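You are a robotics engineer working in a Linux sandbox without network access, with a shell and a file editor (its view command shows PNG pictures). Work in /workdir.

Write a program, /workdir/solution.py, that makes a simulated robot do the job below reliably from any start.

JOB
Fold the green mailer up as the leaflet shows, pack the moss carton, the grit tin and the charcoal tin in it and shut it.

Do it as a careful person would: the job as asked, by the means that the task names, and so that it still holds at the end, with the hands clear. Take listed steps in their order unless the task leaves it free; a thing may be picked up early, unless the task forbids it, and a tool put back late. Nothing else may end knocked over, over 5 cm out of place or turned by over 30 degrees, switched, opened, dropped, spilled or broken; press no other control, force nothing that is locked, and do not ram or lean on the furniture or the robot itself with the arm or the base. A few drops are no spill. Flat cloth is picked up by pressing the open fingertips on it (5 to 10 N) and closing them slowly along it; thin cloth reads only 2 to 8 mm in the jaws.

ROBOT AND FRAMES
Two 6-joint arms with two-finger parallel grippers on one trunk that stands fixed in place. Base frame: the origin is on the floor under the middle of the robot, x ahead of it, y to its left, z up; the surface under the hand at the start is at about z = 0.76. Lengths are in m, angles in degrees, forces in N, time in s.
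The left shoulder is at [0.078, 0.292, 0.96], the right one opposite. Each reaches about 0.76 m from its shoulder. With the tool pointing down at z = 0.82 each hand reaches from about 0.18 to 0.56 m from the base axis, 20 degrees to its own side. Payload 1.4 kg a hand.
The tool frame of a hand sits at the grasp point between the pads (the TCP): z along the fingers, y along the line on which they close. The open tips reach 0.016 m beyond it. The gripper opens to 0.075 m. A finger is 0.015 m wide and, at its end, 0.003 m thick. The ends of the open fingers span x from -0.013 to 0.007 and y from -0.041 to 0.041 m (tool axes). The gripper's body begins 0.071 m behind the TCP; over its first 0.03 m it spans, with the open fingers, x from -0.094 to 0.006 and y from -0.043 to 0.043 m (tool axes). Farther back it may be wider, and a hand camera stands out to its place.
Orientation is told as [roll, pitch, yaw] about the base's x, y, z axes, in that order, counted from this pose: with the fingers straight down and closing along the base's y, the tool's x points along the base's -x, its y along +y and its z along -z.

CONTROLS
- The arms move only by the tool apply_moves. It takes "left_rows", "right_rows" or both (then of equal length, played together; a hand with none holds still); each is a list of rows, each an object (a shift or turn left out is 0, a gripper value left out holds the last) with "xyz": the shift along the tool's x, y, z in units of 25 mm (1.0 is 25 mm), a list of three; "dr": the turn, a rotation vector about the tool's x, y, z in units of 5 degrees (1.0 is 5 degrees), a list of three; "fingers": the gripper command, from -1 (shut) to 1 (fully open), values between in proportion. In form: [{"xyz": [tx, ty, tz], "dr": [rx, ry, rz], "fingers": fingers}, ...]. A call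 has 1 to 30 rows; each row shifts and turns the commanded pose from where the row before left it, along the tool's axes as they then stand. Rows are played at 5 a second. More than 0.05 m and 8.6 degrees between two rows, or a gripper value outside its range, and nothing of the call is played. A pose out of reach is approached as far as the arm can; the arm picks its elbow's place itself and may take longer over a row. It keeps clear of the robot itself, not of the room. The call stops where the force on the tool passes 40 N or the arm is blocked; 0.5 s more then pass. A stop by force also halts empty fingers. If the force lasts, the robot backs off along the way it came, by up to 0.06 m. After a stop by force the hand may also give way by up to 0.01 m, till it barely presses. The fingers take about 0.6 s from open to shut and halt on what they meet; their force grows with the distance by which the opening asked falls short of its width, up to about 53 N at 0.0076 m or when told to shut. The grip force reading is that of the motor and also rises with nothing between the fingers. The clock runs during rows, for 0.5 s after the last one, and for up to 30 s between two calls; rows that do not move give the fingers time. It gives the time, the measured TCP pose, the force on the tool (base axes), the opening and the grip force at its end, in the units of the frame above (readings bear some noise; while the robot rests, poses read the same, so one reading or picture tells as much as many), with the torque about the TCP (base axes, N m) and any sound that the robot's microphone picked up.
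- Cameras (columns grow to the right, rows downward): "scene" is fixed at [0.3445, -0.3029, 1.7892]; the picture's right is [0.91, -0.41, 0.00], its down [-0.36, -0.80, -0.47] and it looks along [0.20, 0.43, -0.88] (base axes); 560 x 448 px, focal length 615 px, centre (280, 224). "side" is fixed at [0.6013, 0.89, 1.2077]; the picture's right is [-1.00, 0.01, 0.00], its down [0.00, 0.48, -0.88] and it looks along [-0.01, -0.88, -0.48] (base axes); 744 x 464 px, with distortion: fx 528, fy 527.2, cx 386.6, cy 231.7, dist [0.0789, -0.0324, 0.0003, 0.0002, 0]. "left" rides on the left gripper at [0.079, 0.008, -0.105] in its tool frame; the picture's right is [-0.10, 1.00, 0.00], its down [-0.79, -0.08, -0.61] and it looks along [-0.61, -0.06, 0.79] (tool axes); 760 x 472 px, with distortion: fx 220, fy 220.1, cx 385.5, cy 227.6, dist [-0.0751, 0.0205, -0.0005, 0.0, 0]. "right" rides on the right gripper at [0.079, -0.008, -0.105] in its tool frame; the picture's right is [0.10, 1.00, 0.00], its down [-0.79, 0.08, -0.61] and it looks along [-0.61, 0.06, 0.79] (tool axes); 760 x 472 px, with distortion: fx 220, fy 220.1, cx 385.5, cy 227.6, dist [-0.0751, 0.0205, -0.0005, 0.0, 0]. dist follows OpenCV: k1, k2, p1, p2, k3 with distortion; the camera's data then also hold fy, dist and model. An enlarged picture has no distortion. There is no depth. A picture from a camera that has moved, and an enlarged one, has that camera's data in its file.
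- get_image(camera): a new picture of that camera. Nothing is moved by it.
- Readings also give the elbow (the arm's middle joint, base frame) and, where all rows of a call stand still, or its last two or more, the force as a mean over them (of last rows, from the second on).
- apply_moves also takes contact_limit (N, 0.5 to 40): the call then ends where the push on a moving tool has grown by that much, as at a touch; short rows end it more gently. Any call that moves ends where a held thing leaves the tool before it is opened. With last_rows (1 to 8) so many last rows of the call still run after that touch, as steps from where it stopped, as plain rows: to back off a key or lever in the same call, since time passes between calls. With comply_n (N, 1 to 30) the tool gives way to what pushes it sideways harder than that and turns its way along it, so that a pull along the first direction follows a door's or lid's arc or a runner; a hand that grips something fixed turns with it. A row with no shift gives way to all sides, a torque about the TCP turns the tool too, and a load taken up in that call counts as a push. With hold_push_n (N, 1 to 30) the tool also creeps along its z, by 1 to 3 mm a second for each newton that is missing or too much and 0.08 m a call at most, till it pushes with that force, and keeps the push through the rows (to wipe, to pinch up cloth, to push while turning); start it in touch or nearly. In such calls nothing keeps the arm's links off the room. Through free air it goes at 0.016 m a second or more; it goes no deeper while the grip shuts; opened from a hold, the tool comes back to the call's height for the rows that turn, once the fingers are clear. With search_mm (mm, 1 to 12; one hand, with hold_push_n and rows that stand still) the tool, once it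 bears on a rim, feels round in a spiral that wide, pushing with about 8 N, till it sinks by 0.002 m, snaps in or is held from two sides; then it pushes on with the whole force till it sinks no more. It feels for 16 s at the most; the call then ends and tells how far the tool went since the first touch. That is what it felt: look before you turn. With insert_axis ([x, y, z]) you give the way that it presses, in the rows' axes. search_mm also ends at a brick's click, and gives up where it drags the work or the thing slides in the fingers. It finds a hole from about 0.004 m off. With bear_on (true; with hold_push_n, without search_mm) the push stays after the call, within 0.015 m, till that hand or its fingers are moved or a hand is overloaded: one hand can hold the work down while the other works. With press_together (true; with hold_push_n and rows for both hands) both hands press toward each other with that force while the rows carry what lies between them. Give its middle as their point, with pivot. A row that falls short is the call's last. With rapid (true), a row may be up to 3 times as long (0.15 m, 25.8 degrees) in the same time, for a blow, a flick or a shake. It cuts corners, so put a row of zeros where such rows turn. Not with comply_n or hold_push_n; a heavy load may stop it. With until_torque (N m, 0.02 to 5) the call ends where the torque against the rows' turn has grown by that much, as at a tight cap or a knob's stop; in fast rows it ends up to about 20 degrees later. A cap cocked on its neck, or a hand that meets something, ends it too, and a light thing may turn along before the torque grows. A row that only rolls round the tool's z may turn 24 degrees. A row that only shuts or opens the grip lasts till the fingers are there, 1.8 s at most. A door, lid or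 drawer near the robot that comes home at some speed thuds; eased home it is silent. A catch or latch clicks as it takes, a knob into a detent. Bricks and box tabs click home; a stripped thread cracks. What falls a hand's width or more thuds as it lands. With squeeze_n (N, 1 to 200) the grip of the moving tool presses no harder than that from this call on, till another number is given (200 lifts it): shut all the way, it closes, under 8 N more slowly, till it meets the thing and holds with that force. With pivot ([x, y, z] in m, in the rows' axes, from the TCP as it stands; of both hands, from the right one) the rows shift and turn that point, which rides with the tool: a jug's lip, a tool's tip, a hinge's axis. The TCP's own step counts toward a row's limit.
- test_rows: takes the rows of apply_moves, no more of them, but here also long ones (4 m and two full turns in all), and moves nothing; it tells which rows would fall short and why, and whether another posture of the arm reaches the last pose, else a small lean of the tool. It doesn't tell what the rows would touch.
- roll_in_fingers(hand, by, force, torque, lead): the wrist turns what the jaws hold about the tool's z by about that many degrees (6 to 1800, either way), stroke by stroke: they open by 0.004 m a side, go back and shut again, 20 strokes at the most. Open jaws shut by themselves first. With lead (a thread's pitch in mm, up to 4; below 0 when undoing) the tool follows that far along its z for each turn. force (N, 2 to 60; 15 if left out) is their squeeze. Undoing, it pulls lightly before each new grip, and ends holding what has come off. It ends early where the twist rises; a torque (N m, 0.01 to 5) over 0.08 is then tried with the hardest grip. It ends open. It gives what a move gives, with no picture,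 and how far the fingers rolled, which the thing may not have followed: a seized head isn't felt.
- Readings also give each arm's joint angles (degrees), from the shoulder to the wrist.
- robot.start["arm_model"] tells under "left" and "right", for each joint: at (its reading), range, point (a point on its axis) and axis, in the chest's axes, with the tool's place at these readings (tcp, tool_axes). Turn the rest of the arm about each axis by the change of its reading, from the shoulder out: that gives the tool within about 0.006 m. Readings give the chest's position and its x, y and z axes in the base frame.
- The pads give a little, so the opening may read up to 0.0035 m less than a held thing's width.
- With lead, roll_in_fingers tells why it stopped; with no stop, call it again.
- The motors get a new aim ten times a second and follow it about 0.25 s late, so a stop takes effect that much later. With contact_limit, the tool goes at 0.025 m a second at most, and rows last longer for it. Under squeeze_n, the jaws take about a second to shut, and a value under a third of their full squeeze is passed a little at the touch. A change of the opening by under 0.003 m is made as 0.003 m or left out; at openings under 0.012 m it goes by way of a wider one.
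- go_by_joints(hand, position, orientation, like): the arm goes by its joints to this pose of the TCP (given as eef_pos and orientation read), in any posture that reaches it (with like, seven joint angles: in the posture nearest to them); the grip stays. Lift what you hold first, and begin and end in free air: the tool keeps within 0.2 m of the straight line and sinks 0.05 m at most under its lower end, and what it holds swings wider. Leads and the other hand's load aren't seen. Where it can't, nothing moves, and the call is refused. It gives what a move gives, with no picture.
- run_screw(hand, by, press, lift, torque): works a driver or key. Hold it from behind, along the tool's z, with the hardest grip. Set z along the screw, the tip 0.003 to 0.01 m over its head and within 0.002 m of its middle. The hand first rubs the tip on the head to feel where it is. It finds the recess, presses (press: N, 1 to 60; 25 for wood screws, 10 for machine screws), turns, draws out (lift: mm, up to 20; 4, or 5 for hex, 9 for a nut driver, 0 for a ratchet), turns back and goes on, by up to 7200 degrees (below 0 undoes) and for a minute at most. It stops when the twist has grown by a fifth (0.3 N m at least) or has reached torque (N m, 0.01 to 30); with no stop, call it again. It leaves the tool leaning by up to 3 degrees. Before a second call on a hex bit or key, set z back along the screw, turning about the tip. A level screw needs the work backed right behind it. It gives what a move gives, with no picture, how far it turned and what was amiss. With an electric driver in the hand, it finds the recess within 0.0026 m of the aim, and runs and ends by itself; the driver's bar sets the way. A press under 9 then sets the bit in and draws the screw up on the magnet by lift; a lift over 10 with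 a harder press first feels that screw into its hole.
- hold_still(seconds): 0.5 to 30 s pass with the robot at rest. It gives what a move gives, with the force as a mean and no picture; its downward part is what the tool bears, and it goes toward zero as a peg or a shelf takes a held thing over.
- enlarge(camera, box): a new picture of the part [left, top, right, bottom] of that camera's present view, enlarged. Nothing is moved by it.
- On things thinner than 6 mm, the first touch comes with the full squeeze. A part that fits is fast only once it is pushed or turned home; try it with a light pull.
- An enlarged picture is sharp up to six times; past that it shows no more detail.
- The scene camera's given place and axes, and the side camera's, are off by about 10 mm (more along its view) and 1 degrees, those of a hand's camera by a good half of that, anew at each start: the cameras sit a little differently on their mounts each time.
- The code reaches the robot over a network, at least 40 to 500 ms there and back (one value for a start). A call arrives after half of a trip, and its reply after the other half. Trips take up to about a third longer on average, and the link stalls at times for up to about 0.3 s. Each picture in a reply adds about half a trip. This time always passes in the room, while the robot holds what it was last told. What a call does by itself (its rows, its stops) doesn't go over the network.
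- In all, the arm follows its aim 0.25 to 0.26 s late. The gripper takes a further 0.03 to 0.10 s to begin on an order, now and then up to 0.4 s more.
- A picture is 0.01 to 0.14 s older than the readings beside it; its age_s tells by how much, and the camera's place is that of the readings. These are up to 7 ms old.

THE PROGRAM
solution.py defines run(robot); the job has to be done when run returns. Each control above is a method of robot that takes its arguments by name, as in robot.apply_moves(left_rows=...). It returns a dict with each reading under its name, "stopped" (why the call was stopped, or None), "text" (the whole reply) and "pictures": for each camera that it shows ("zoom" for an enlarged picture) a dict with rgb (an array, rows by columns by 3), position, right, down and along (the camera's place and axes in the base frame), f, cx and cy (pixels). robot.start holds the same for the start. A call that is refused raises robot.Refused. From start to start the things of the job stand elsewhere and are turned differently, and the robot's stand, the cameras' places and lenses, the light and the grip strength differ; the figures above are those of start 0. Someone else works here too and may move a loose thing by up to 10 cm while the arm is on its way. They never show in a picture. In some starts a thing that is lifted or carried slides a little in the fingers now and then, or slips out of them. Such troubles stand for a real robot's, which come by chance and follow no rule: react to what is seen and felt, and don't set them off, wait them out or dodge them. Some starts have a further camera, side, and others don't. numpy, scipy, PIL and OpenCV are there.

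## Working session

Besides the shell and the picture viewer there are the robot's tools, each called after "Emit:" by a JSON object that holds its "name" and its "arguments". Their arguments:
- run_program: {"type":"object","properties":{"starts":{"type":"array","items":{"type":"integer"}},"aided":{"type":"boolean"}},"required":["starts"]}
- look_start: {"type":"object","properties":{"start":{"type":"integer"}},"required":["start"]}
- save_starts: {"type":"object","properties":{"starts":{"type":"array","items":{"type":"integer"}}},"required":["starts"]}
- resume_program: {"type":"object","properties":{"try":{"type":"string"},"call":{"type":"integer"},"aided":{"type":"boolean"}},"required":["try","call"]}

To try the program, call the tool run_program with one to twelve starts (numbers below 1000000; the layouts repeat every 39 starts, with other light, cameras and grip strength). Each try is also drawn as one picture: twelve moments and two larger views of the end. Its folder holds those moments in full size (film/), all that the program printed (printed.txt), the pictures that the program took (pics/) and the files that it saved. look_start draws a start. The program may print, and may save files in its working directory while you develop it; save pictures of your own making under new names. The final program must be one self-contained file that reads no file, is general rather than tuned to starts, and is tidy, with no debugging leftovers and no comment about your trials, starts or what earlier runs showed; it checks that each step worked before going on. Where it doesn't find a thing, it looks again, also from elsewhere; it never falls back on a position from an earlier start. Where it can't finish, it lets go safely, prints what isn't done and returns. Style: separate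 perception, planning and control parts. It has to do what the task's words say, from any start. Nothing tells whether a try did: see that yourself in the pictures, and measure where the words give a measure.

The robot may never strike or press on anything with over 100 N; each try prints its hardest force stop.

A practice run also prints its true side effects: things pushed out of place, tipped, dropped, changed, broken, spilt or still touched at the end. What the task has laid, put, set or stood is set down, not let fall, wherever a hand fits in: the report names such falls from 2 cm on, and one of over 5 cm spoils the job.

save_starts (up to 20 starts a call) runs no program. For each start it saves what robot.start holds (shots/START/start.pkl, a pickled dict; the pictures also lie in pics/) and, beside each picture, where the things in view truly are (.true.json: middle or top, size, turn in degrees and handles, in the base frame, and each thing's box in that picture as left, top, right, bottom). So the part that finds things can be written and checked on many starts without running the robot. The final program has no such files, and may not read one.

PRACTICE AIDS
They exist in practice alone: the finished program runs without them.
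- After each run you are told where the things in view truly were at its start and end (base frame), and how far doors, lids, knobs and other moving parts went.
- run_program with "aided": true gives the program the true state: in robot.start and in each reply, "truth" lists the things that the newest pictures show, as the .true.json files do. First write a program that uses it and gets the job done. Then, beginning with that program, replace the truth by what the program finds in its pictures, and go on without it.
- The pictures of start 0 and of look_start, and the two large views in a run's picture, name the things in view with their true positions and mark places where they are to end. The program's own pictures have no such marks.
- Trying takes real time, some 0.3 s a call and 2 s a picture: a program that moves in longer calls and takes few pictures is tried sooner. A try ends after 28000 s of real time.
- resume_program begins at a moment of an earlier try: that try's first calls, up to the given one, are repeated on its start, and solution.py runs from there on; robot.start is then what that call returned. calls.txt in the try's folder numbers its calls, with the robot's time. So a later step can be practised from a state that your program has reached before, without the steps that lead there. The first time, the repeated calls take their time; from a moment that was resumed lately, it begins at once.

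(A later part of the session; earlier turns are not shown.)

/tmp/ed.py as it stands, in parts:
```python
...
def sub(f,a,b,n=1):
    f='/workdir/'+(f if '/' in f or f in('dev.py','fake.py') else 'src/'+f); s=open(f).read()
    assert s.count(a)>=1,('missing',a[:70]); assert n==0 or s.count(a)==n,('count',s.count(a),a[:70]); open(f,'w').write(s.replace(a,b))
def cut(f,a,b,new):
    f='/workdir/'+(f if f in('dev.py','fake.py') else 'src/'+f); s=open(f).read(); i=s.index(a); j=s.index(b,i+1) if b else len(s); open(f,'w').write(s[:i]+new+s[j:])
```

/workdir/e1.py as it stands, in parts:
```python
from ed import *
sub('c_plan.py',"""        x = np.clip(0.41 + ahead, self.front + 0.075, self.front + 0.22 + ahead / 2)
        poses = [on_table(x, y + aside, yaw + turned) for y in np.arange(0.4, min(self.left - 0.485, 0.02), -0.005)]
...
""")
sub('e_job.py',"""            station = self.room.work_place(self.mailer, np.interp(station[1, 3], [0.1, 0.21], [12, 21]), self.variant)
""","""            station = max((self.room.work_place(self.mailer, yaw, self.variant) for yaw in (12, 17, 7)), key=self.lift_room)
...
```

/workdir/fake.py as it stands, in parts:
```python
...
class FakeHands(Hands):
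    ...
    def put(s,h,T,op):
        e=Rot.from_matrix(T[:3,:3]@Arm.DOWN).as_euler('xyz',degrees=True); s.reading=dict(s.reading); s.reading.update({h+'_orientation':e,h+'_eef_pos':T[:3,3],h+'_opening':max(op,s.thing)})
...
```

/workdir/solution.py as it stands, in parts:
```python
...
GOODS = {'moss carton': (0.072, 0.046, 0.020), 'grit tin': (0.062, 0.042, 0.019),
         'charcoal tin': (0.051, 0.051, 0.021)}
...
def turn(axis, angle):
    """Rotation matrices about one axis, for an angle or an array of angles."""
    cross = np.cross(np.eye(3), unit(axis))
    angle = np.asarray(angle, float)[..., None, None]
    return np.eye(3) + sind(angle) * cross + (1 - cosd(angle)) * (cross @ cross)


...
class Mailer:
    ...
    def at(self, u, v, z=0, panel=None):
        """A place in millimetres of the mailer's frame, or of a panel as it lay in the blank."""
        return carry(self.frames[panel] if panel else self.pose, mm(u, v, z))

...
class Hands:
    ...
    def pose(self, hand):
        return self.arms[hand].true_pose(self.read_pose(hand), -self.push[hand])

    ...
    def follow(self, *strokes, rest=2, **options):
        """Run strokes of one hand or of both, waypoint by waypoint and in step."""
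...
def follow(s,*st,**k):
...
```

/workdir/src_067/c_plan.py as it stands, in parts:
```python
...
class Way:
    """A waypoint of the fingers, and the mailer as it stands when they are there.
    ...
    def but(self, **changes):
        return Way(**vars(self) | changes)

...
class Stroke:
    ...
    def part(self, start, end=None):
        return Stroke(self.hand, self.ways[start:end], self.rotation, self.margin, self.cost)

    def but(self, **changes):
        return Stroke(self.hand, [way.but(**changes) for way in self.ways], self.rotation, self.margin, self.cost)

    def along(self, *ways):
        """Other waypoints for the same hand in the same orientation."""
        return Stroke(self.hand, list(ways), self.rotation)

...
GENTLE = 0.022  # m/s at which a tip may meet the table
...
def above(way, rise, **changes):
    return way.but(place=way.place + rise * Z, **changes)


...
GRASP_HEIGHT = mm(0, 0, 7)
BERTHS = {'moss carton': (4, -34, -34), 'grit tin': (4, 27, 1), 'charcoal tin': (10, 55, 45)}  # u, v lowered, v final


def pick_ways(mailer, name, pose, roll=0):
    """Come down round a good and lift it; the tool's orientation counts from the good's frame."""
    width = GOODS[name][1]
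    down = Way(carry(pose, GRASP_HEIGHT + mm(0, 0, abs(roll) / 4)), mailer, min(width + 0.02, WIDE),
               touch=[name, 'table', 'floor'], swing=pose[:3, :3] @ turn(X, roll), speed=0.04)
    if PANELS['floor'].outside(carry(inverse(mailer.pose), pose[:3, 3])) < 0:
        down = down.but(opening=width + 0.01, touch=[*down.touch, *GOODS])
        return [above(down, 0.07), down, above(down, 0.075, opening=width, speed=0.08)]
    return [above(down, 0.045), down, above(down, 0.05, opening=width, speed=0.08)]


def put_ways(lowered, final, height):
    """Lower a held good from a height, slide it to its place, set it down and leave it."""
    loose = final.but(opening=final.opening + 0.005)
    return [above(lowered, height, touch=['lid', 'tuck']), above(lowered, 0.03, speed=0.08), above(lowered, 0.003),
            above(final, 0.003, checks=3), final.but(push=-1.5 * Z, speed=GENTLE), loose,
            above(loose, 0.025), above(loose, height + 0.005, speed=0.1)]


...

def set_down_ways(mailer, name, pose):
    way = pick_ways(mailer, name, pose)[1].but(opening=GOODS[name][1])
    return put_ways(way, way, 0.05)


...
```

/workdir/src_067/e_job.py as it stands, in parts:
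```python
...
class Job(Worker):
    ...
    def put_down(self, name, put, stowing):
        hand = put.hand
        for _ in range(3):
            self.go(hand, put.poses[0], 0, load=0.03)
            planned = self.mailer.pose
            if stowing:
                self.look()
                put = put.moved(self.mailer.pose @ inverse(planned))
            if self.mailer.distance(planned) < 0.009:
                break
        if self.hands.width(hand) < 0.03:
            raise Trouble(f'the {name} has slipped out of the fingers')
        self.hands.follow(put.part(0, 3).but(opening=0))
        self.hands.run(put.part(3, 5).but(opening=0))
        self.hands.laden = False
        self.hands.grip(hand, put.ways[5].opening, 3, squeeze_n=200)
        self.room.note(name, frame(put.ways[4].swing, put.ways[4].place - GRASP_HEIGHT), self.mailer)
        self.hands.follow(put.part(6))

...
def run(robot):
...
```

```bash
cd /workdir; cat src/a_geo.py
```

```text
"""Fold the green mailer, pack the three goods in it and shut it.

Parts: geometry and models, perception, planning, control, and the job itself.
Lengths are in metres and angles in degrees. The mailer's own frame has its origin under the
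middle of its floor, with u (x) toward the lid, v (y) to the left and z up.
"""
import collections
import contextlib
import functools
import itertools
import re

import cv2
import numpy as np
from scipy.optimize import least_squares
from scipy.sparse.csgraph import dijkstra

# ======================================================================================
# Geometry and models
# ======================================================================================

SIDE = {'left': 1, 'right': -1}
OTHER = {'left': 'right', 'right': 'left'}
X, Y, Z = np.eye(3)
TABLE = 0.72
TABLE_WIDTH = 0.92
TRAY = np.array([0.13, 0.0575])
TRAY_FLOOR = 0.006
GOODS = {'moss carton': (0.072, 0.046, 0.020), 'grit tin': (0.062, 0.042, 0.019),
         'charcoal tin': (0.051, 0.051, 0.021)}
ROUND = ['charcoal tin']
TRAY_SLOTS = {'grit tin': -0.082, 'moss carton': 0., 'charcoal tin': 0.082}


class Trouble(Exception):
    """A step could not be done."""


class NoWay(Trouble):
    """No move could be planned for a step."""


class Moved(Trouble):
    """A thing is no longer where a move was planned for it."""


def mm(*values):
    return np.array(values, float) / 1000


def norm(v):
    return np.linalg.norm(v, axis=-1)


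def limited(v, length):
    return unit(v) * min(norm(v), length)


def unit(v):
    v = np.asarray(v, float)
    return v / np.maximum(norm(v), 1e-12)[..., None]


def sind(angle):
    return np.sin(np.radians(angle))


def cosd(angle):
    return np.cos(np.radians(angle))


def turn(axis, angle):
    """Rotation matrices about one axis, for an angle or an array of angles."""
    cross = np.cross(np.eye(3), unit(axis))
    angle = np.asarray(angle, float)[..., None, None]
    return np.eye(3) + sind(angle) * cross + (1 - cosd(angle)) * (cross @ cross)


def frame(rotation=np.eye(3), place=np.zeros(3)):
    rotation, place = np.asarray(rotation), np.asarray(place)
    pose = np.zeros(np.broadcast_shapes(rotation.shape[:-2], place.shape[:-1]) + (4, 4))
    pose[..., :3, :3], pose[..., :3, 3], pose[..., 3, 3] = rotation, place, 1
    return pose


def rotate(rotation, vector):
    return (rotation[..., :3, :3] @ np.asarray(vector, float)[..., None])[..., 0]


def carry(pose, point):
    return rotate(pose, point) + pose[..., :3, 3]


def inverse(pose):
    back = np.swapaxes(pose[..., :3, :3], -1, -2)
    return frame(back, -rotate(back, pose[..., :3, 3]))


def hinge(point, axis, angle):
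    """The motion that turns about a line."""
    rotation = turn(axis, angle)
    return frame(rotation, point - rotate(rotation, point))


def motion(shift_and_turn):
    """A pose from a shift and a rotation vector in degrees."""
    spin = np.asarray(shift_and_turn[3:], float)
    return frame(cv2.Rodrigues(np.radians(spin))[0], shift_and_turn[:3])


def difference(start, end):
    """The shift and rotation vector that lead from one pose to another, in the first's axes."""
    step = inverse(start) @ end
    return np.r_[step[:3, 3], np.degrees(cv2.Rodrigues(step[:3, :3].copy())[0].ravel())]


def blend(start, end, share):
    return start @ motion(difference(start, end) * share)


def on_table(x, y, yaw):
    return frame(turn(Z, yaw), [x, y, TABLE])


def yaw_of(pose):
    return np.degrees(np.arctan2(pose[1, 0], pose[0, 0]))


def wrap(angle, period=360):
    return (angle + period / 2) % period - period / 2


def beads(start, end, radius, count):
    """A row of spheres (x, y, z, radius) in metres, from millimetres."""
    return np.c_[np.linspace(start, end, count), np.full(count, radius)] / 1000


TIP = mm(0, 0, 16)
PALM = mm(6, 0, -63)
WIDE = 0.075
FINGER_BALLS = np.array([
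    (-4, 1.5, 14.5, 1.7), (4, 1.5, 14.5, 1.7), (4, 2, 6, 2.3), (-4, 2, 6, 2.3), (-12, 2, 6, 2.3),
    (3, 3, -4, 3.3), (-8, 3, -4, 3.3), (-19, 3, -4, 3.3), (1, 4, -16, 5), (-13, 4, -16, 5),
    (-27, 4, -16, 5), (-1, 6, -30, 7.5), (-19, 6, -30, 7.5), (-37, 6, -30, 7.5), (-3, 10, -45, 10),
    (-20, 10, -45, 10), (-37, 10, -45, 10), (-54, 10, -47, 10), (-4, 12, -59, 11),
    (-24, 12, -59, 11), (-44, 12, -59, 11), (-65, 12, -58, 11), (-85, 12, -61, 10)]) / 1000
HAND_BALLS = np.vstack([
    *[beads([-82, y, -74], [-7, y, -74], 16, 4) for y in (-27, 0, 27)],
    beads([-44, 0, -140], [-44, 0, -95], 30, 3), beads([-83, 0, -97], [-83, 0, -97], 17, 1),
    beads([-10, 0, -122], [60, 0, -122], 9, 6), beads([85, 0, -121], [85, 0, -121], 21, 1)])
FINGERS = 2 * len(FINGER_BALLS)
GRIPPER = FINGERS + len(HAND_BALLS)


def gripper_balls(opening):
    """Spheres that fill the gripper, in the tool frame; the fingers come first."""
    finger = FINGER_BALLS + [0, opening / 2, 0, 0]
    return np.vstack([finger, finger * [1, -1, 1, 1], HAND_BALLS])


class Arm:
    """Kinematics of one arm, with the errors of its readings once they are measured."""

    LOW = np.array([-148, -88, 2, -88, 2, -118.])
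    HIGH = np.array([173, 118, 175, 88, 178, 118.])
    DRAWN_AT = np.array([0, 0, 90, 90, 90, 0.])
    DOWN = np.diag([-1., 1, -1])
    STIFFNESS = np.radians([80, 80, 80, 10, 10, 10])  # N m per degree, seen by the readings
    SAG = np.array([0.06, 0.06, 0.08, 0.3, 0.3, 0.3])  # degrees per N m, not seen by them
    FRICTION = np.array([0.1, 0.3, 0.15, 0.15, 0.18, 0.2])  # degrees by which joints stick
    MASSES = ((1, mm(80, 0, 1100), 1.4), (2, mm(200, 0, 1284), 1.0), (3, mm(360, 0, 1250), 0.47),
              (4, mm(325, 0, 1200), 0.4), (5, mm(315, 0, 1120), 0.7))
    LINK_BALLS = (
        (4, beads([325, 0, 1210], [325, 0, 1190], 32, 2)),
        (3, np.r_[beads([360, 0, 1275], [375, 0, 1240], 32, 2),
                  beads([375, 0, 1210], [400, 0, 1210], 38, 2)]),
        (2, np.r_[beads([325, -12, 1284], [325, 12, 1284], 36, 2),
                  beads([290, 0, 1284], [160, 0, 1284], 36, 4),
                  beads([120, 0, 1280], [80, 0, 1224], 45, 2)]),
        (1, beads([80, 0, 1224], [80, 0, 1066], 42, 4)))

    def __init__(self, hand):
        self.side = side = SIDE[hand]
        self.across = mm(0, 300 * side, 0)
        self.pivots = self.across + mm([60, 0, 919], [80, 0, 960], [80, 0, 1224], [325, 0, 1284],
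                                       [325, 0, 1210], [325, 0, 1210])
        self.axes = np.array([-side * Z, Y, Y, Y, side * X, side * Z])
        self.flange = frame(self.DOWN, self.across + mm(281, 0, 1043.7))
        self.offsets = np.zeros(6)
        self.base = np.eye(4)
        self.mount = None

    def links(self, joints):
        poses, pose = [], np.eye(4)
        for i in range(6):
            pose = pose @ hinge(self.pivots[i], self.axes[i], joints[..., i] - self.DRAWN_AT[i])
            poses.append(pose)
        return np.stack(poses, -3)

    def forward(self, joints):
        return self.links(joints)[..., 5, :, :] @ self.flange

    def solve(self, pose):
        """Joint angles of the ideal arm for tool poses; NaN where they are out of reach."""
        wrist = carry(pose, mm(-44, 0, -166.3)) - self.across - mm(60, 0, 960)
        heading = np.degrees(np.arctan2(wrist[..., 1], wrist[..., 0]))
        rotation = turn(Z, -heading) @ pose[..., :3, :3]
        pitch = np.degrees(np.arctan2(-rotation[..., 0, 2], -rotation[..., 2, 2]))
        roll = np.degrees(np.arcsin(np.clip(rotation[..., 1, 2], -1, 1)))
        rest = turn(X, -roll) @ turn(Y, -pitch) @ rotation @ self.DOWN
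        spin = np.degrees(np.arctan2(rest[..., 1, 0], rest[..., 0, 0]))
        out = norm(wrist[..., :2]) - 0.02 + 0.074 * sind(pitch)
        up = wrist[..., 2] + 0.074 * cosd(pitch)
        upper, fore = 0.264, np.hypot(0.245, 0.06)
        cosine = (out ** 2 + up ** 2 - upper ** 2 - fore ** 2) / (2 * upper * fore)
        bend = np.arccos(np.where(abs(cosine) <= 1, cosine, np.nan))
        shoulder = np.degrees(np.arctan2(out, up)
                              - np.arctan2(fore * np.sin(bend), upper + fore * np.cos(bend)))
        elbow = np.degrees(bend + np.arctan2(0.06, 0.245))
        return np.stack([-self.side * heading, shoulder, elbow, 180 + pitch - shoulder - elbow,
                         90 + self.side * roll, self.side * spin], -1)

    def torques(self, joints, force=np.zeros(3), point=TIP):
        """Joint torques of the arm's weight, and of a force on a point of the tool."""
        links = self.links(joints)
        pivots, axes = carry(links, self.pivots), rotate(links, self.axes)

        def moments(place, load):
            return (np.cross(place[..., None, :] - pivots, load[..., None, :]) * axes).sum(-1)

        weight = sum(moments(carry(links[..., i, :, :], centre + self.across), -9.81 * mass * Z)
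                     * (np.arange(6) <= i) for i, centre, mass in self.MASSES)
        return weight, moments(carry(links[..., 5, :, :] @ self.flange, point), np.asarray(force))

    def true_joints(self, read_pose, force=np.zeros(3)):
        joints = self.solve(read_pose)
        return joints + self.offsets + self.SAG * sum(self.torques(joints, force))

    def true_pose(self, read_pose, force=np.zeros(3)):
        return self.base @ self.forward(self.true_joints(read_pose, force))

    def joints_at(self, pose):
        return self.solve(inverse(self.base) @ pose)

    def motor_aim(self, pose, push=np.zeros(3), point=TIP):
        """The motors' aim that rests the tool at a true pose while it pushes with a force."""
        joints = self.joints_at(pose)
        weight, load = self.torques(joints, push, point)
        return joints - self.offsets - self.SAG * (weight - load) + load / self.STIFFNESS

    def lag(self, pose, push, point=TIP):
        """How far the motors' aim lies from the tool for a push."""
        aims = self.forward(self.motor_aim(pose, push, point)) - self.forward(self.motor_aim(pose))
        return np.nan_to_num(norm(aims[..., :3, 3]))

    def exerted(self, aim, joints, point=TIP):
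        """The force with which a point of the tool pushes, by how far the joints trail their aim."""
        levers = np.stack([self.torques(joints, axis, point)[1] for axis in np.eye(3)], 1)
        return np.linalg.lstsq(levers / (self.STIFFNESS * self.FRICTION)[:, None],
                               (aim - joints) / self.FRICTION, rcond=None)[0]

    def leeway(self, aim):
        """Degrees left to the nearest joint limit or to the stretched elbow."""
        room = np.minimum(aim - self.LOW, self.HIGH - aim).min(-1)
        return np.nan_to_num(np.minimum(room, (aim[..., 2] - 20) / 2), nan=-90)

    def balls(self, joints, opening):
        """Centres and radii of the spheres that fill gripper and arm."""
        links = self.base @ self.links(joints)
        parts = [(links[..., 5, :, :] @ self.flange, gripper_balls(opening))]
        parts += [(links[..., i, :, :], balls + [*self.across, 0]) for i, balls in self.LINK_BALLS]
        centres = [balls[:, :3] @ np.swapaxes(pose[..., :3, :3], -1, -2) + pose[..., None, :3, 3]
                   for pose, balls in parts]
        return np.concatenate(centres, -2), np.concatenate([balls[:, 3] for _, balls in parts])


CARD = 0.003


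class Panel:
    """A flat piece of the mailer: its parent, hinge and outline as they lie in the blank."""

    def __init__(self, parent, point, axis, outline):
        self.parent = parent
        self.point, self.axis = mm(*point, 0), np.array([*axis, 0.])
        self.outline = np.c_[mm(*outline), np.zeros(len(outline))]
        self.normals = np.cross(unit(np.roll(self.outline, -1, 0) - self.outline), Z)
        self.reach = (self.outline * self.normals).sum(1)

    def outside(self, points):
        """How far points, given in the panel's frame, lie beyond its outline."""
        return (points @ self.normals.T - self.reach).max(-1)


def mailer_panels():
    def band(u0, u1, v):
        return [(u0, -v), (u1, -v), (u1, v), (u0, v)]

    def strip(v0, v1, u0, u1):
        return [(-u0, v0), (u0, v0), (u1, v1), (-u1, v1)]

    tuck = [(230.5, 77.5), (268, 77.5), (278, 74.5), (285, 67.5), (288, 58)]
    ear = [(60, 90), (118.8, 90), (117.2, 117), (103.6, 142.5), (63.5, 142.5), (60, 139)]
    wing = [(123.5, 83), (223, 83), (203.5, 137.7), (169, 137.7), (152.5, 126.3), (137.5, 113),
            (127.5, 98)]
    panels = {
        'floor': Panel(None, (56.5, 0), (0, 1), band(-56.5, 56.5, 93.3)),
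        'front': Panel('floor', (-56.5, 0), (0, 1), band(-120.7, -56.5, 90)),
        'back': Panel('floor', (56.5, 0), (0, -1), band(56.5, 121.5, 90)),
        'lid': Panel('back', (121.5, 0), (0, -1), band(121.5, 230.5, 83)),
        'tuck': Panel('lid', (230.5, 0), (0, -1), [(u, -v) for u, v in tuck] + tuck[::-1])}
    paired = {
        'front ear': ('front', 90, [(-u, v) for u, v in ear[::-1]]),
        'back ear': ('back', 90, ear),
        'outer': ('floor', 93.3, strip(93.3, 158.3, 57.5, 57.5)),
        'top': ('outer', 158.3, strip(158.3, 165.2, 54, 54)),
        'inner': ('top', 165.2, strip(165.2, 227.6, 54, 50.6)),
        'wing': ('lid', 83, wing)}
    for hand, side in SIDE.items():
        for name, (parent, v, outline) in paired.items():
            panels[f'{hand} {name}'] = Panel(
                f'{hand} {parent}' if parent in paired else parent, (0, side * v), (side, 0),
                [(u, side * w) for u, w in outline[::side]])
    return panels


PANELS = mailer_panels()


class Mailer:
    """The mailer's pose and the angles of its creases (0 is flat); the floor's angle is how far it has tipped back."""

    def __init__(self, pose, angles=None):
        self.pose = pose
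        self.angles = dict.fromkeys(PANELS, 0.) | (angles or {})
        self.frames, lying = {}, pose @ frame(place=CARD / 2 * Z)
        for name, panel in PANELS.items():
            self.frames[name] = self.frames.get(panel.parent, lying) @ hinge(panel.point, panel.axis, self.angles[name])

    @property
    def level(self):
        return self.folded({'floor': 0})

    def folded(self, angles):
        return Mailer(self.pose, self.angles | angles)

    def moved(self, pose):
        return Mailer(pose, self.angles)

    def at(self, u, v, z=0, panel=None):
        """A place in millimetres of the mailer's frame, or of a panel as it lay in the blank."""
        return carry(self.frames[panel] if panel else self.pose, mm(u, v, z))

    def along(self, direction):
        return rotate(self.pose, direction)

    def distance(self, pose):
        """How far the floor's corners lie from where they would lie in another pose."""
        corners = PANELS['floor'].outline
        return norm(carry(self.pose, corners) - carry(pose, corners)).max()
```

```bash
cd /workdir; cat > e18.py <<'P'
from ed import *
# packing
cut('c_plan.py',"BERTHS = {","\n\n\ndef pick_ways",
"""# For each good, in millimetres: u, v where it is lowered, v where it ends, and the height at which it glides there
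BERTHS = {'moss carton': (4, -34, -34, 3), 'grit tin': (4, 27, 2, 3), 'charcoal tin': (10, 55, 46, 13)}""")
cut('c_plan.py',"def put_ways(","def set_down_ways",
'''def put_ways(lowered, final, height, glide=0.003):
    """Lower a held good from a height, let it glide to its place, set it down and leave it."""
    loose = final.but(opening=final.opening + 0.005)
    return [above(lowered, height, touch=['lid', 'tuck']), above(lowered, 0.03, speed=0.08), above(lowered, glide),
            above(final, glide), final.but(push=-1.5 * Z, speed=GENTLE), loose,
            above(loose, 0.025), above(loose, height + 0.005, speed=0.1)]


def stow_ways(mailer, name, heading):
    """Put a good in its berth; it comes down a little to the side and pushes the earlier ones along."""
    u, *vs, glide = BERTHS[name]
    touch, swing = ['floor', 'lid', 'tuck', 'table', *GOODS], mailer.pose[:3, :3] @ turn(Z, heading)
    lowered, final = (Way(mailer.at(u, v, 3) + GRASP_HEIGHT, mailer, GOODS[name][1], touch=touch, swing=swing,
                          speed=speed) for v, speed in zip(vs, (0.05, 0.03)))
    return put_ways(lowered, final, 0.075, glide / 1000)


''')
sub('e_job.py',"""        self.hands.follow(put.part(0, 3).but(opening=0))
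        self.hands.run(put.part(3, 5).but(opening=0))
""","""        self.hands.follow(put.part(0, 3).but(opening=0))
        self.hands.follow(put.part(3, 5).but(opening=0), rest=3)
""")
P
python3 e18.py; grep -n -A14 "def put_down" src_066/e_job.py 2>/dev/null | tail -3; grep -n -B2 -A22 "def put_down" runs/066_start40/solution.py; grep -n -A8 "^def put_ways" runs/066_start40/solution.py; grep -n "^BERTHS" runs/066_start40/solution.py; cat src/b_per.py
```

```text
428-        self.hands.follow(put.part(0, 3).but(opening=0))
429-        self.hands.follow(put.part(3, 5).but(opening=0))
430-        self.hands.laden = False
2659-        return pick
2660-
2661:    def put_down(self, name, put, stowing):
2662-        hand = put.hand
2663-        for _ in range(3):
2664-            self.go(hand, put.poses[0], 0, load=0.03)
2665-            planned = self.mailer.pose
2666-            if stowing:
2667-                self.look()
2668-                put = put.moved(self.mailer.pose @ inverse(planned))
2669-            if self.mailer.distance(planned) < 0.009:
2670-                break
2671-        if self.hands.width(hand) < 0.03:
2672-            raise Trouble(f'the {name} has slipped out of the fingers')
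2673-        self.hands.follow(put.part(0, 3).but(opening=0))
2674-        self.hands.follow(put.part(3, 5).but(opening=0))
2675-        self.hands.laden = False
2676-        self.hands.grip(hand, put.ways[5].opening, 3, squeeze_n=200)
2677-        self.room.note(name, frame(put.ways[4].swing, put.ways[4].place - GRASP_HEIGHT), self.mailer)
2678-        self.hands.follow(put.part(6))
2679-
2680-    # Closing
2681-
2682-    def hold_rim(self, hand, works):
2683-        """Press the mailer down by its front wall, clear of the other hand's work; returns the best stroke for that."""
1658:def put_ways(lowered, final, height):
1659-    """Lower a held good from a height, slide it to its place, set it down and leave it."""
1660-    loose = final.but(opening=final.opening + 0.005)
1661-    return [above(lowered, height, touch=['lid', 'tuck']), above(lowered, 0.03, speed=0.08), above(lowered, 0.003),
1662-            above(final, 0.003), final.but(push=-1.5 * Z, speed=GENTLE), loose,
1663-            above(loose, 0.025), above(loose, height + 0.005, speed=0.1)]
1664-
1665-
1666-def stow_ways(mailer, name, heading):
1644:BERTHS = {'moss carton': (4, -34, -34), 'grit tin': (4, 27, 1), 'charcoal tin': (10, 54, 44)}  # u, v lowered, v final


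# ======================================================================================
# Perception
# ======================================================================================

def sample(image, pixels):
    """Bilinear samples at a two-dimensional array of pixels."""
    pixels = pixels.astype(np.float32)
    return cv2.remap(image, pixels[..., 0], pixels[..., 1], cv2.INTER_LINEAR,
                     borderMode=cv2.BORDER_REPLICATE)


class View:
    """A picture with its camera's pose, and the spheres of the arms that may hide things in it."""

    def __init__(self, picture):
        self.rgb = cv2.GaussianBlur(picture['rgb'].astype(np.float32), (0, 0), 0.7)
        self.focal = np.array([picture['f'], picture.get('fy', picture['f'])])
        self.centre = np.array([picture['cx'], picture['cy']]) - 0.5
        self.lens = np.asarray(picture.get('dist', np.zeros(5)), float)
        left, _, right = np.linalg.svd(np.stack([picture[k] for k in ('right', 'down', 'along')], 1))
        self.pose = frame(left @ right, picture['position'])
        self.blockers = np.zeros((0, 3)), np.zeros(0)
        self.doubt = np.r_[[0.0003] * 3, [0.02] * 3]
        red, green, blue = np.moveaxis(self.rgb, 2, 0)
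        self.excess = green - red
        self.greenness = np.log((green + 8) / (red + 8))
        self.light = np.log(self.rgb.max(2) + 60)

    def pixels(self, points, pose=None):
        pose = self.pose if pose is None else pose
        local = (points - pose[:3, 3]) @ pose[:3, :3]
        ray = np.clip(local[..., :2] / np.maximum(local[..., 2:], 1e-3), -4, 4)
        x, y, square = ray[..., :1], ray[..., 1:], (ray ** 2).sum(-1, keepdims=True)
        k1, k2, p1, p2, k3 = self.lens
        skew = np.concatenate([2 * p1 * x * y + p2 * (square + 2 * x * x),
                               2 * p2 * x * y + p1 * (square + 2 * y * y)], -1)
        bent = ray * (1 + square * (k1 + square * (k2 + square * k3))) + skew
        return bent * self.focal + self.centre

    def framed(self, pixels, border=4):
        size = np.array(self.rgb.shape[1::-1])
        return ((pixels > border) & (pixels < size - 1 - border)).all(-1)

    def sees(self, points, pose=None):
        """Which points lie in the picture with no arm in front of them."""
        pose = self.pose if pose is None else pose
        rays = points - pose[:3, 3]
        centres, radii = self.blockers[0] - pose[:3, 3], self.blockers[1]
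        along = unit(rays) @ centres.T
        beside = np.sqrt(np.maximum((centres ** 2).sum(1) - along ** 2, 0))
        hidden = (beside < radii + 0.004) & (along > 0.045) & (along < norm(rays)[..., None])
        return self.framed(self.pixels(points, pose)) & ~hidden.any(-1)

    def from_above(self, xs, ys, height=TABLE):
        """The picture laid on a level plane (rows along x), and where that is in the picture."""
        grid = np.stack([*np.meshgrid(xs, ys, indexing='ij'), np.full((len(xs), len(ys)), height)], -1)
        pixels = self.pixels(grid)
        return sample(self.rgb, pixels), self.framed(pixels, 1)


def seek_steps(strength, offsets, radius):
    """The offset and strength of the likeliest step on each of several profiles."""
    peaks = (strength >= np.roll(strength, 1, 1)) & (strength >= np.roll(strength, -1, 1))
    peaks[:, [0, -1]] = False
    score = peaks * strength * np.exp(-(offsets / radius) ** 2)
    rows, best = np.arange(len(score)), np.clip(score.argmax(1), 1, len(offsets) - 2)
    before, at, after = (strength[rows, best + k] for k in (-1, 0, 1))
    fine = np.clip((before - after) / (2 * (before - 2 * at + after) - 1e-9), -1, 1)
    return offsets[best] + fine * (offsets[1] - offsets[0]), np.where(score.max(1) > 0, at, 0)


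class Profiles:
    """Lines across edges in a picture, running from the inside out."""

    def __init__(self, view, pose, points, tangents, outward, radius):
        self.middle = view.pixels(points, pose)
        along = unit(view.pixels(points + 1e-3 * tangents, pose) - self.middle)
        out = view.pixels(points + 1e-3 * outward, pose) - self.middle
        normal = along[:, ::-1] * [-1, 1]
        self.normal = normal * np.where((normal * out).sum(1) < 0, -1, 1)[:, None]
        self.offsets = np.arange(-radius - 1, radius + 1.1, 0.5)
        self.radius = radius

    def read(self, image, shift):
        steps = (self.offsets + shift)[None, :, None]
        return sample(image, self.middle[:, None] + self.normal[:, None] * steps)

    def fall(self, image):
        return self.read(image, -1) - self.read(image, 1)

    def best(self, strength):
        """Pixels of the likeliest steps, and their strength."""
        offset, height = seek_steps(strength, self.offsets, self.radius)
        return self.middle + self.normal * offset[:, None], height


def align(match, spread, radii, start=None):
    """Fit parameters with Gaussian priors to edges that are sought ever closer to the model.

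    match(x, radius) finds the edges and returns a function that gives the model's distances
    from them in pixels. Returns the parameters, their information matrix and the distances.
    """
    spread = np.asarray(spread, float)
    x = np.zeros(len(spread)) if start is None else start
    for radius in radii:
        distances = match(x, radius)
        misses = distances(x)
        slopes = np.stack([distances(x + step) - misses for step in np.diag(spread * 1e-3)], 1) * 1e3
        scale, change = max(0.8, radius / 5), np.zeros(len(x))
        for _ in range(8):
            weights = 1 / (1 + ((misses + slopes @ change) / scale) ** 2) / (2 * scale) ** 2
            information = slopes.T @ (slopes * weights[:, None]) + np.eye(len(x))
            change = -np.linalg.solve(information, slopes.T @ (weights * misses) + x / spread)
        x = x + change * spread
    return x, information / np.outer(spread, spread), distances(x)


class Edges:
    """Points along the outlines of the mailer's panels, as they lie in the blank."""

    def __init__(self, spacing=0.006):
        rows = []
        for index, (name, panel) in enumerate(PANELS.items()):
            for start, end, normal in zip(panel.outline, np.roll(panel.outline, -1, 0), panel.normals):
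                count = max(1, round(norm(end - start) / spacing))
                for share in (np.arange(count) + 0.5) / count:
                    point = start + (end - start) * share
                    notch = name == 'front' and abs(point[1]) < 0.014 and point[0] < -0.1
                    tab = abs(point[1]) > 0.225 and 0.015 < abs(point[0]) < 0.044
                    joined = any(other.outside(point + 0.0006 * normal) < 0 for other in PANELS.values())
                    if not (notch or tab):
                        rows.append((index, joined, *point, *normal))
        for u, side, (v, way) in itertools.product((-36, -29.5, -23, 23, 29.5, 36), (1, -1),
                                                   ((84.3, 1), (88.9, -1))):
            rows.append((0, False, *mm(u, side * v, 0), 0, side * way, 0))
        rows = np.array(rows, float)
        self.panel, self.cut = rows[:, 0].astype(int), rows[:, 1] == 0
        self.points, self.normals = rows[:, 2:5], rows[:, 5:]
        self.slot = np.arange(len(rows)) >= len(rows) - 24

    def placed(self, mailer, eye):
        """Places, tangents and outward normals on the faces that are turned to the eye."""
        frames = np.array(list(mailer.frames.values()))[self.panel]
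        points, faces = carry(frames, self.points), frames[:, :3, 2]
        normals = rotate(frames, self.normals)
        lift = np.sign(((eye - points) * faces).sum(1))[:, None] * faces * CARD / 2
        return points + lift, np.cross(faces, normals), normals


EDGES = Edges()


def card_border(view, profiles):
    """Where green card gives way to something else."""
    inside, beyond = profiles.read(view.greenness, -2.5), profiles.read(view.greenness, 1)
    fits = (inside > 0.2) & (beyond < 0.25)
    if profiles.radius > 6:
        fits &= profiles.read(view.greenness, 5) < 0.15
    pixels, strength = profiles.best(profiles.fall(view.excess) * fits)
    return pixels, (strength > 8) & view.framed(pixels)


def camera_from_blank(view, blank, spread, radii=(36, 24, 14, 8, 5, 3, 3)):
    """The camera's pose that a picture of the flat blank gives, its information and the fit."""
    points, tangents, normals = (a[EDGES.cut] for a in EDGES.placed(blank, view.pose[:3, 3]))

    def match(x, radius):
        pose = view.pose @ motion(x)
        profiles = Profiles(view, pose, points, tangents, normals, radius)
        pixels, found = card_border(view, profiles)
        found &= view.sees(points, pose)
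        return lambda y: ((view.pixels(points[found], view.pose @ motion(y)) - pixels[found])
                          * profiles.normal[found]).sum(1)

    x, information, misses = align(match, spread, radii)
    pose = view.pose @ motion(x)
    return pose, information, (abs(misses) < 1.2).sum() / max(60, view.sees(points, pose).sum())


def blank_shift(before, after, blank):
    """How far the blank has moved between two pictures from the same camera."""
    poses = [camera_from_blank(view, blank, [0.02] * 3 + [1.5] * 3, (24, 14, 8, 5, 3, 2)) for view in (before, after)]
    corners = carry(blank.pose, EDGES.points[::20])
    pixels = norm(before.pixels(corners, poses[0][0]) - after.pixels(corners, poses[1][0])).mean()
    return np.inf if poses[1][2] < 0.6 * poses[0][2] else pixels * norm(blank.at(0, 0) - before.pose[:3, 3]) / before.focal[0]


def green_from_above(view, xs, ys):
    """A map of the table: 1 where it is green, -1 where it is wood, 0 where that is not seen."""
    rgb, framed = view.from_above(xs, ys)
    greenness = np.log((rgb[..., 1] + 8) / (rgb[..., 0] + 8))
    green = (greenness > 0.22) & (rgb[..., 1] > rgb[..., 2])
    return (framed * (1.0 * green - (greenness < -0.15))).astype(np.float32)


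def find_blank(views):
    """The flat blank's rough pose by its outline, and the share of it that is seen as green."""
    cell, half = 0.005, 62
    xs, ys = np.arange(-0.15, 1.0, cell), np.arange(-0.55, 0.8, cell)
    table = np.clip(sum(green_from_above(view, xs, ys) for view in views), -1, 1)
    best = (-np.inf, None)
    for yaw in range(-180, 180, 3):
        shape = np.zeros((2 * half + 1,) * 2, np.uint8)
        for panel in PANELS.values():
            corners = rotate(turn(Z, yaw), panel.outline)[:, 1::-1] / cell + half
            cv2.fillConvexPoly(shape, np.round(corners * 16).astype(np.int32), 1, shift=4)
        template = 2.0 * shape - cv2.dilate(shape, np.ones((7, 7), np.uint8))
        scores = cv2.matchTemplate(table, template.astype(np.float32), cv2.TM_CCORR)
        i, j = np.unravel_index(scores.argmax(), scores.shape)
        best = max(best, (scores[i, j] / shape.sum(), (xs[i + half], ys[j + half], yaw)))
    return Mailer(on_table(*best[1])), best[0]


def finger_edges(opening):
    """Points, tangents and outward normals along the fingers' outline as the hand camera sees it."""
    corners = mm([8.8, 18.45, -45], [8.3, 6.4, -15.5], [7.8, 1.8, 12.1], [5.7, 0, 14.4],
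                 [-6, 0, 14.4], [-29.2, 0, -17])
    rows = []
    for side in (1, -1):
        line = (corners + [0, opening / 2, 0]) * [1, side, 1]
        for i, (count, out) in enumerate(((12, side * Y), (10, side * Y), (2, Z + X), (4, -side * Y),
                                          (8, -side * Y))):
            rows += [(*(line[i] + (line[i + 1] - line[i]) * k / (count + 1)),
                      *unit(line[i + 1] - line[i]), *out) for k in range(1, count + 1)]
    return np.split(np.array(rows), 3, 1)


MOUNT_SPREAD = np.r_[[0.006] * 3, [0.7] * 3]


def mount_from_fingers(views, seat):
    """The hand camera's shift from its nominal seat, by the open fingers in its pictures."""
    points, tangents, normals = finger_edges(WIDE)

    def match(x, radius):
        found = []
        for view in views:
            profiles = Profiles(view, seat @ motion(x), points, tangents, normals, radius)
            dark = profiles.read(view.light, -2) < np.log(60 + 85)
            pixels, strength = profiles.best(-profiles.fall(view.light) * dark)
            found.append((pixels, profiles.normal * (strength > 0.1)[:, None]))
        return lambda y: np.concatenate([
            ((views[0].pixels(points, seat @ motion(y)) - pixels) * normal).sum(1)
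            for pixels, normal in found])

    x, information, _ = align(match, MOUNT_SPREAD, (20, 14, 9, 6, 4, 3, 2))
    return x, information / len(views)


def whitener(information, repeatability):
    return np.linalg.cholesky(np.linalg.inv(np.linalg.inv(information) + np.diag(repeatability) ** 2)).T


def calibrate(arms, sightings, mounts, seats, blank):
    """Set the arms' joint offsets, base and camera mount, and return the blank's pose.

    A sighting is (hand, tool pose as read, camera pose as seen against the blank, information).
    """
    spread = np.r_[[2.5] * 6, [0.007] * 3, [0.4] * 3, MOUNT_SPREAD]
    spread = np.r_[spread, spread, 0.05, 0.05, 10]
    weights = [whitener(s[3], [0.0007] * 3 + [0.15] * 3) for s in sightings]
    mount_weights = {h: whitener(m[1], [0.0005] * 3 + [0.1] * 3) for h, m in mounts.items()}

    def adopt(x):
        for hand, part in zip(arms, x[:36].reshape(2, 18)):
            foot = frame(place=arms[hand].pivots[0])
            arms[hand].offsets = part[:6]
            arms[hand].base = foot @ motion(part[6:12]) @ inverse(foot)
            arms[hand].mount = seats[hand] @ motion(part[12:])
        return blank.pose @ frame(turn(Z, x[38]), [x[36], x[37], 0])

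    def misses(scaled):
        x = scaled * spread
        shift = adopt(x) @ inverse(blank.pose)
        rows = [scaled]
        for hand, part in zip(arms, x[:36].reshape(2, 18)):
            rows.append(mount_weights[hand] @ (part[12:] - mounts[hand][0]))
            mine = [i for i, sighting in enumerate(sightings) if sighting[0] == hand]
            cameras = arms[hand].true_pose(np.array([sightings[i][1] for i in mine])) @ arms[hand].mount
            rows += [weights[i] @ difference(shift @ sightings[i][2], camera)
                     for i, camera in zip(mine, cameras)]
        return np.concatenate(rows)

    fit = least_squares(misses, np.zeros(len(spread)), loss='soft_l1', f_scale=2, max_nfev=25)
    return Mailer(adopt(fit.x * spread))


def chroma(rgb):
    logs = np.log(rgb + 8)
    return np.stack([logs[..., 1] - logs[..., 0], logs[..., 2] - logs[..., 1]], -1)


def find_table(view):
    """The x of the table's front edge and the y of its left edge."""
    cell = 0.004
    xs, ys = np.arange(0.08, 0.75, cell), np.arange(-0.65, 0.85, cell)
    rgb, framed = view.from_above(xs, ys)
    colour, light = chroma(rgb), np.log(rgb[..., 0] + 8)
    warm = framed & (colour[..., 0] < -0.15) & (xs[:, None] > 0.4) & (abs(ys - 0.1) < 0.35)
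    wood = (norm(colour - np.median(colour[warm], 0)) < 0.12) & (light > np.median(light[warm]) - 0.9)

    def border(axis, way):
        """Where wood ends in a marked step, going one way along an axis."""
        inner, outer = (np.roll(light, k * way, axis) for k in (2, -2))
        ends = ~np.roll(wood, -2 * way, axis) | (abs(inner - outer) > 0.25)
        return np.roll(wood, 2 * way, axis) & np.roll(framed, -3 * way, axis) & ends

    def middle_of_peak(scores, places, low, high):
        scores = np.convolve(scores, np.ones(4), 'same')
        return places[np.argmax(scores * (places > low) * (places < high))]

    front = middle_of_peak(border(0, -1)[:, abs(ys - 0.1) < 0.45].sum(1), xs, 0.1, 0.45)
    rows = xs > front + 0.02
    sides = border(1, 1)[rows].sum(0) + np.roll(border(1, -1)[rows].sum(0), round(TABLE_WIDTH / cell))
    return front, middle_of_peak(sides, ys, 0.35, 0.75)
```

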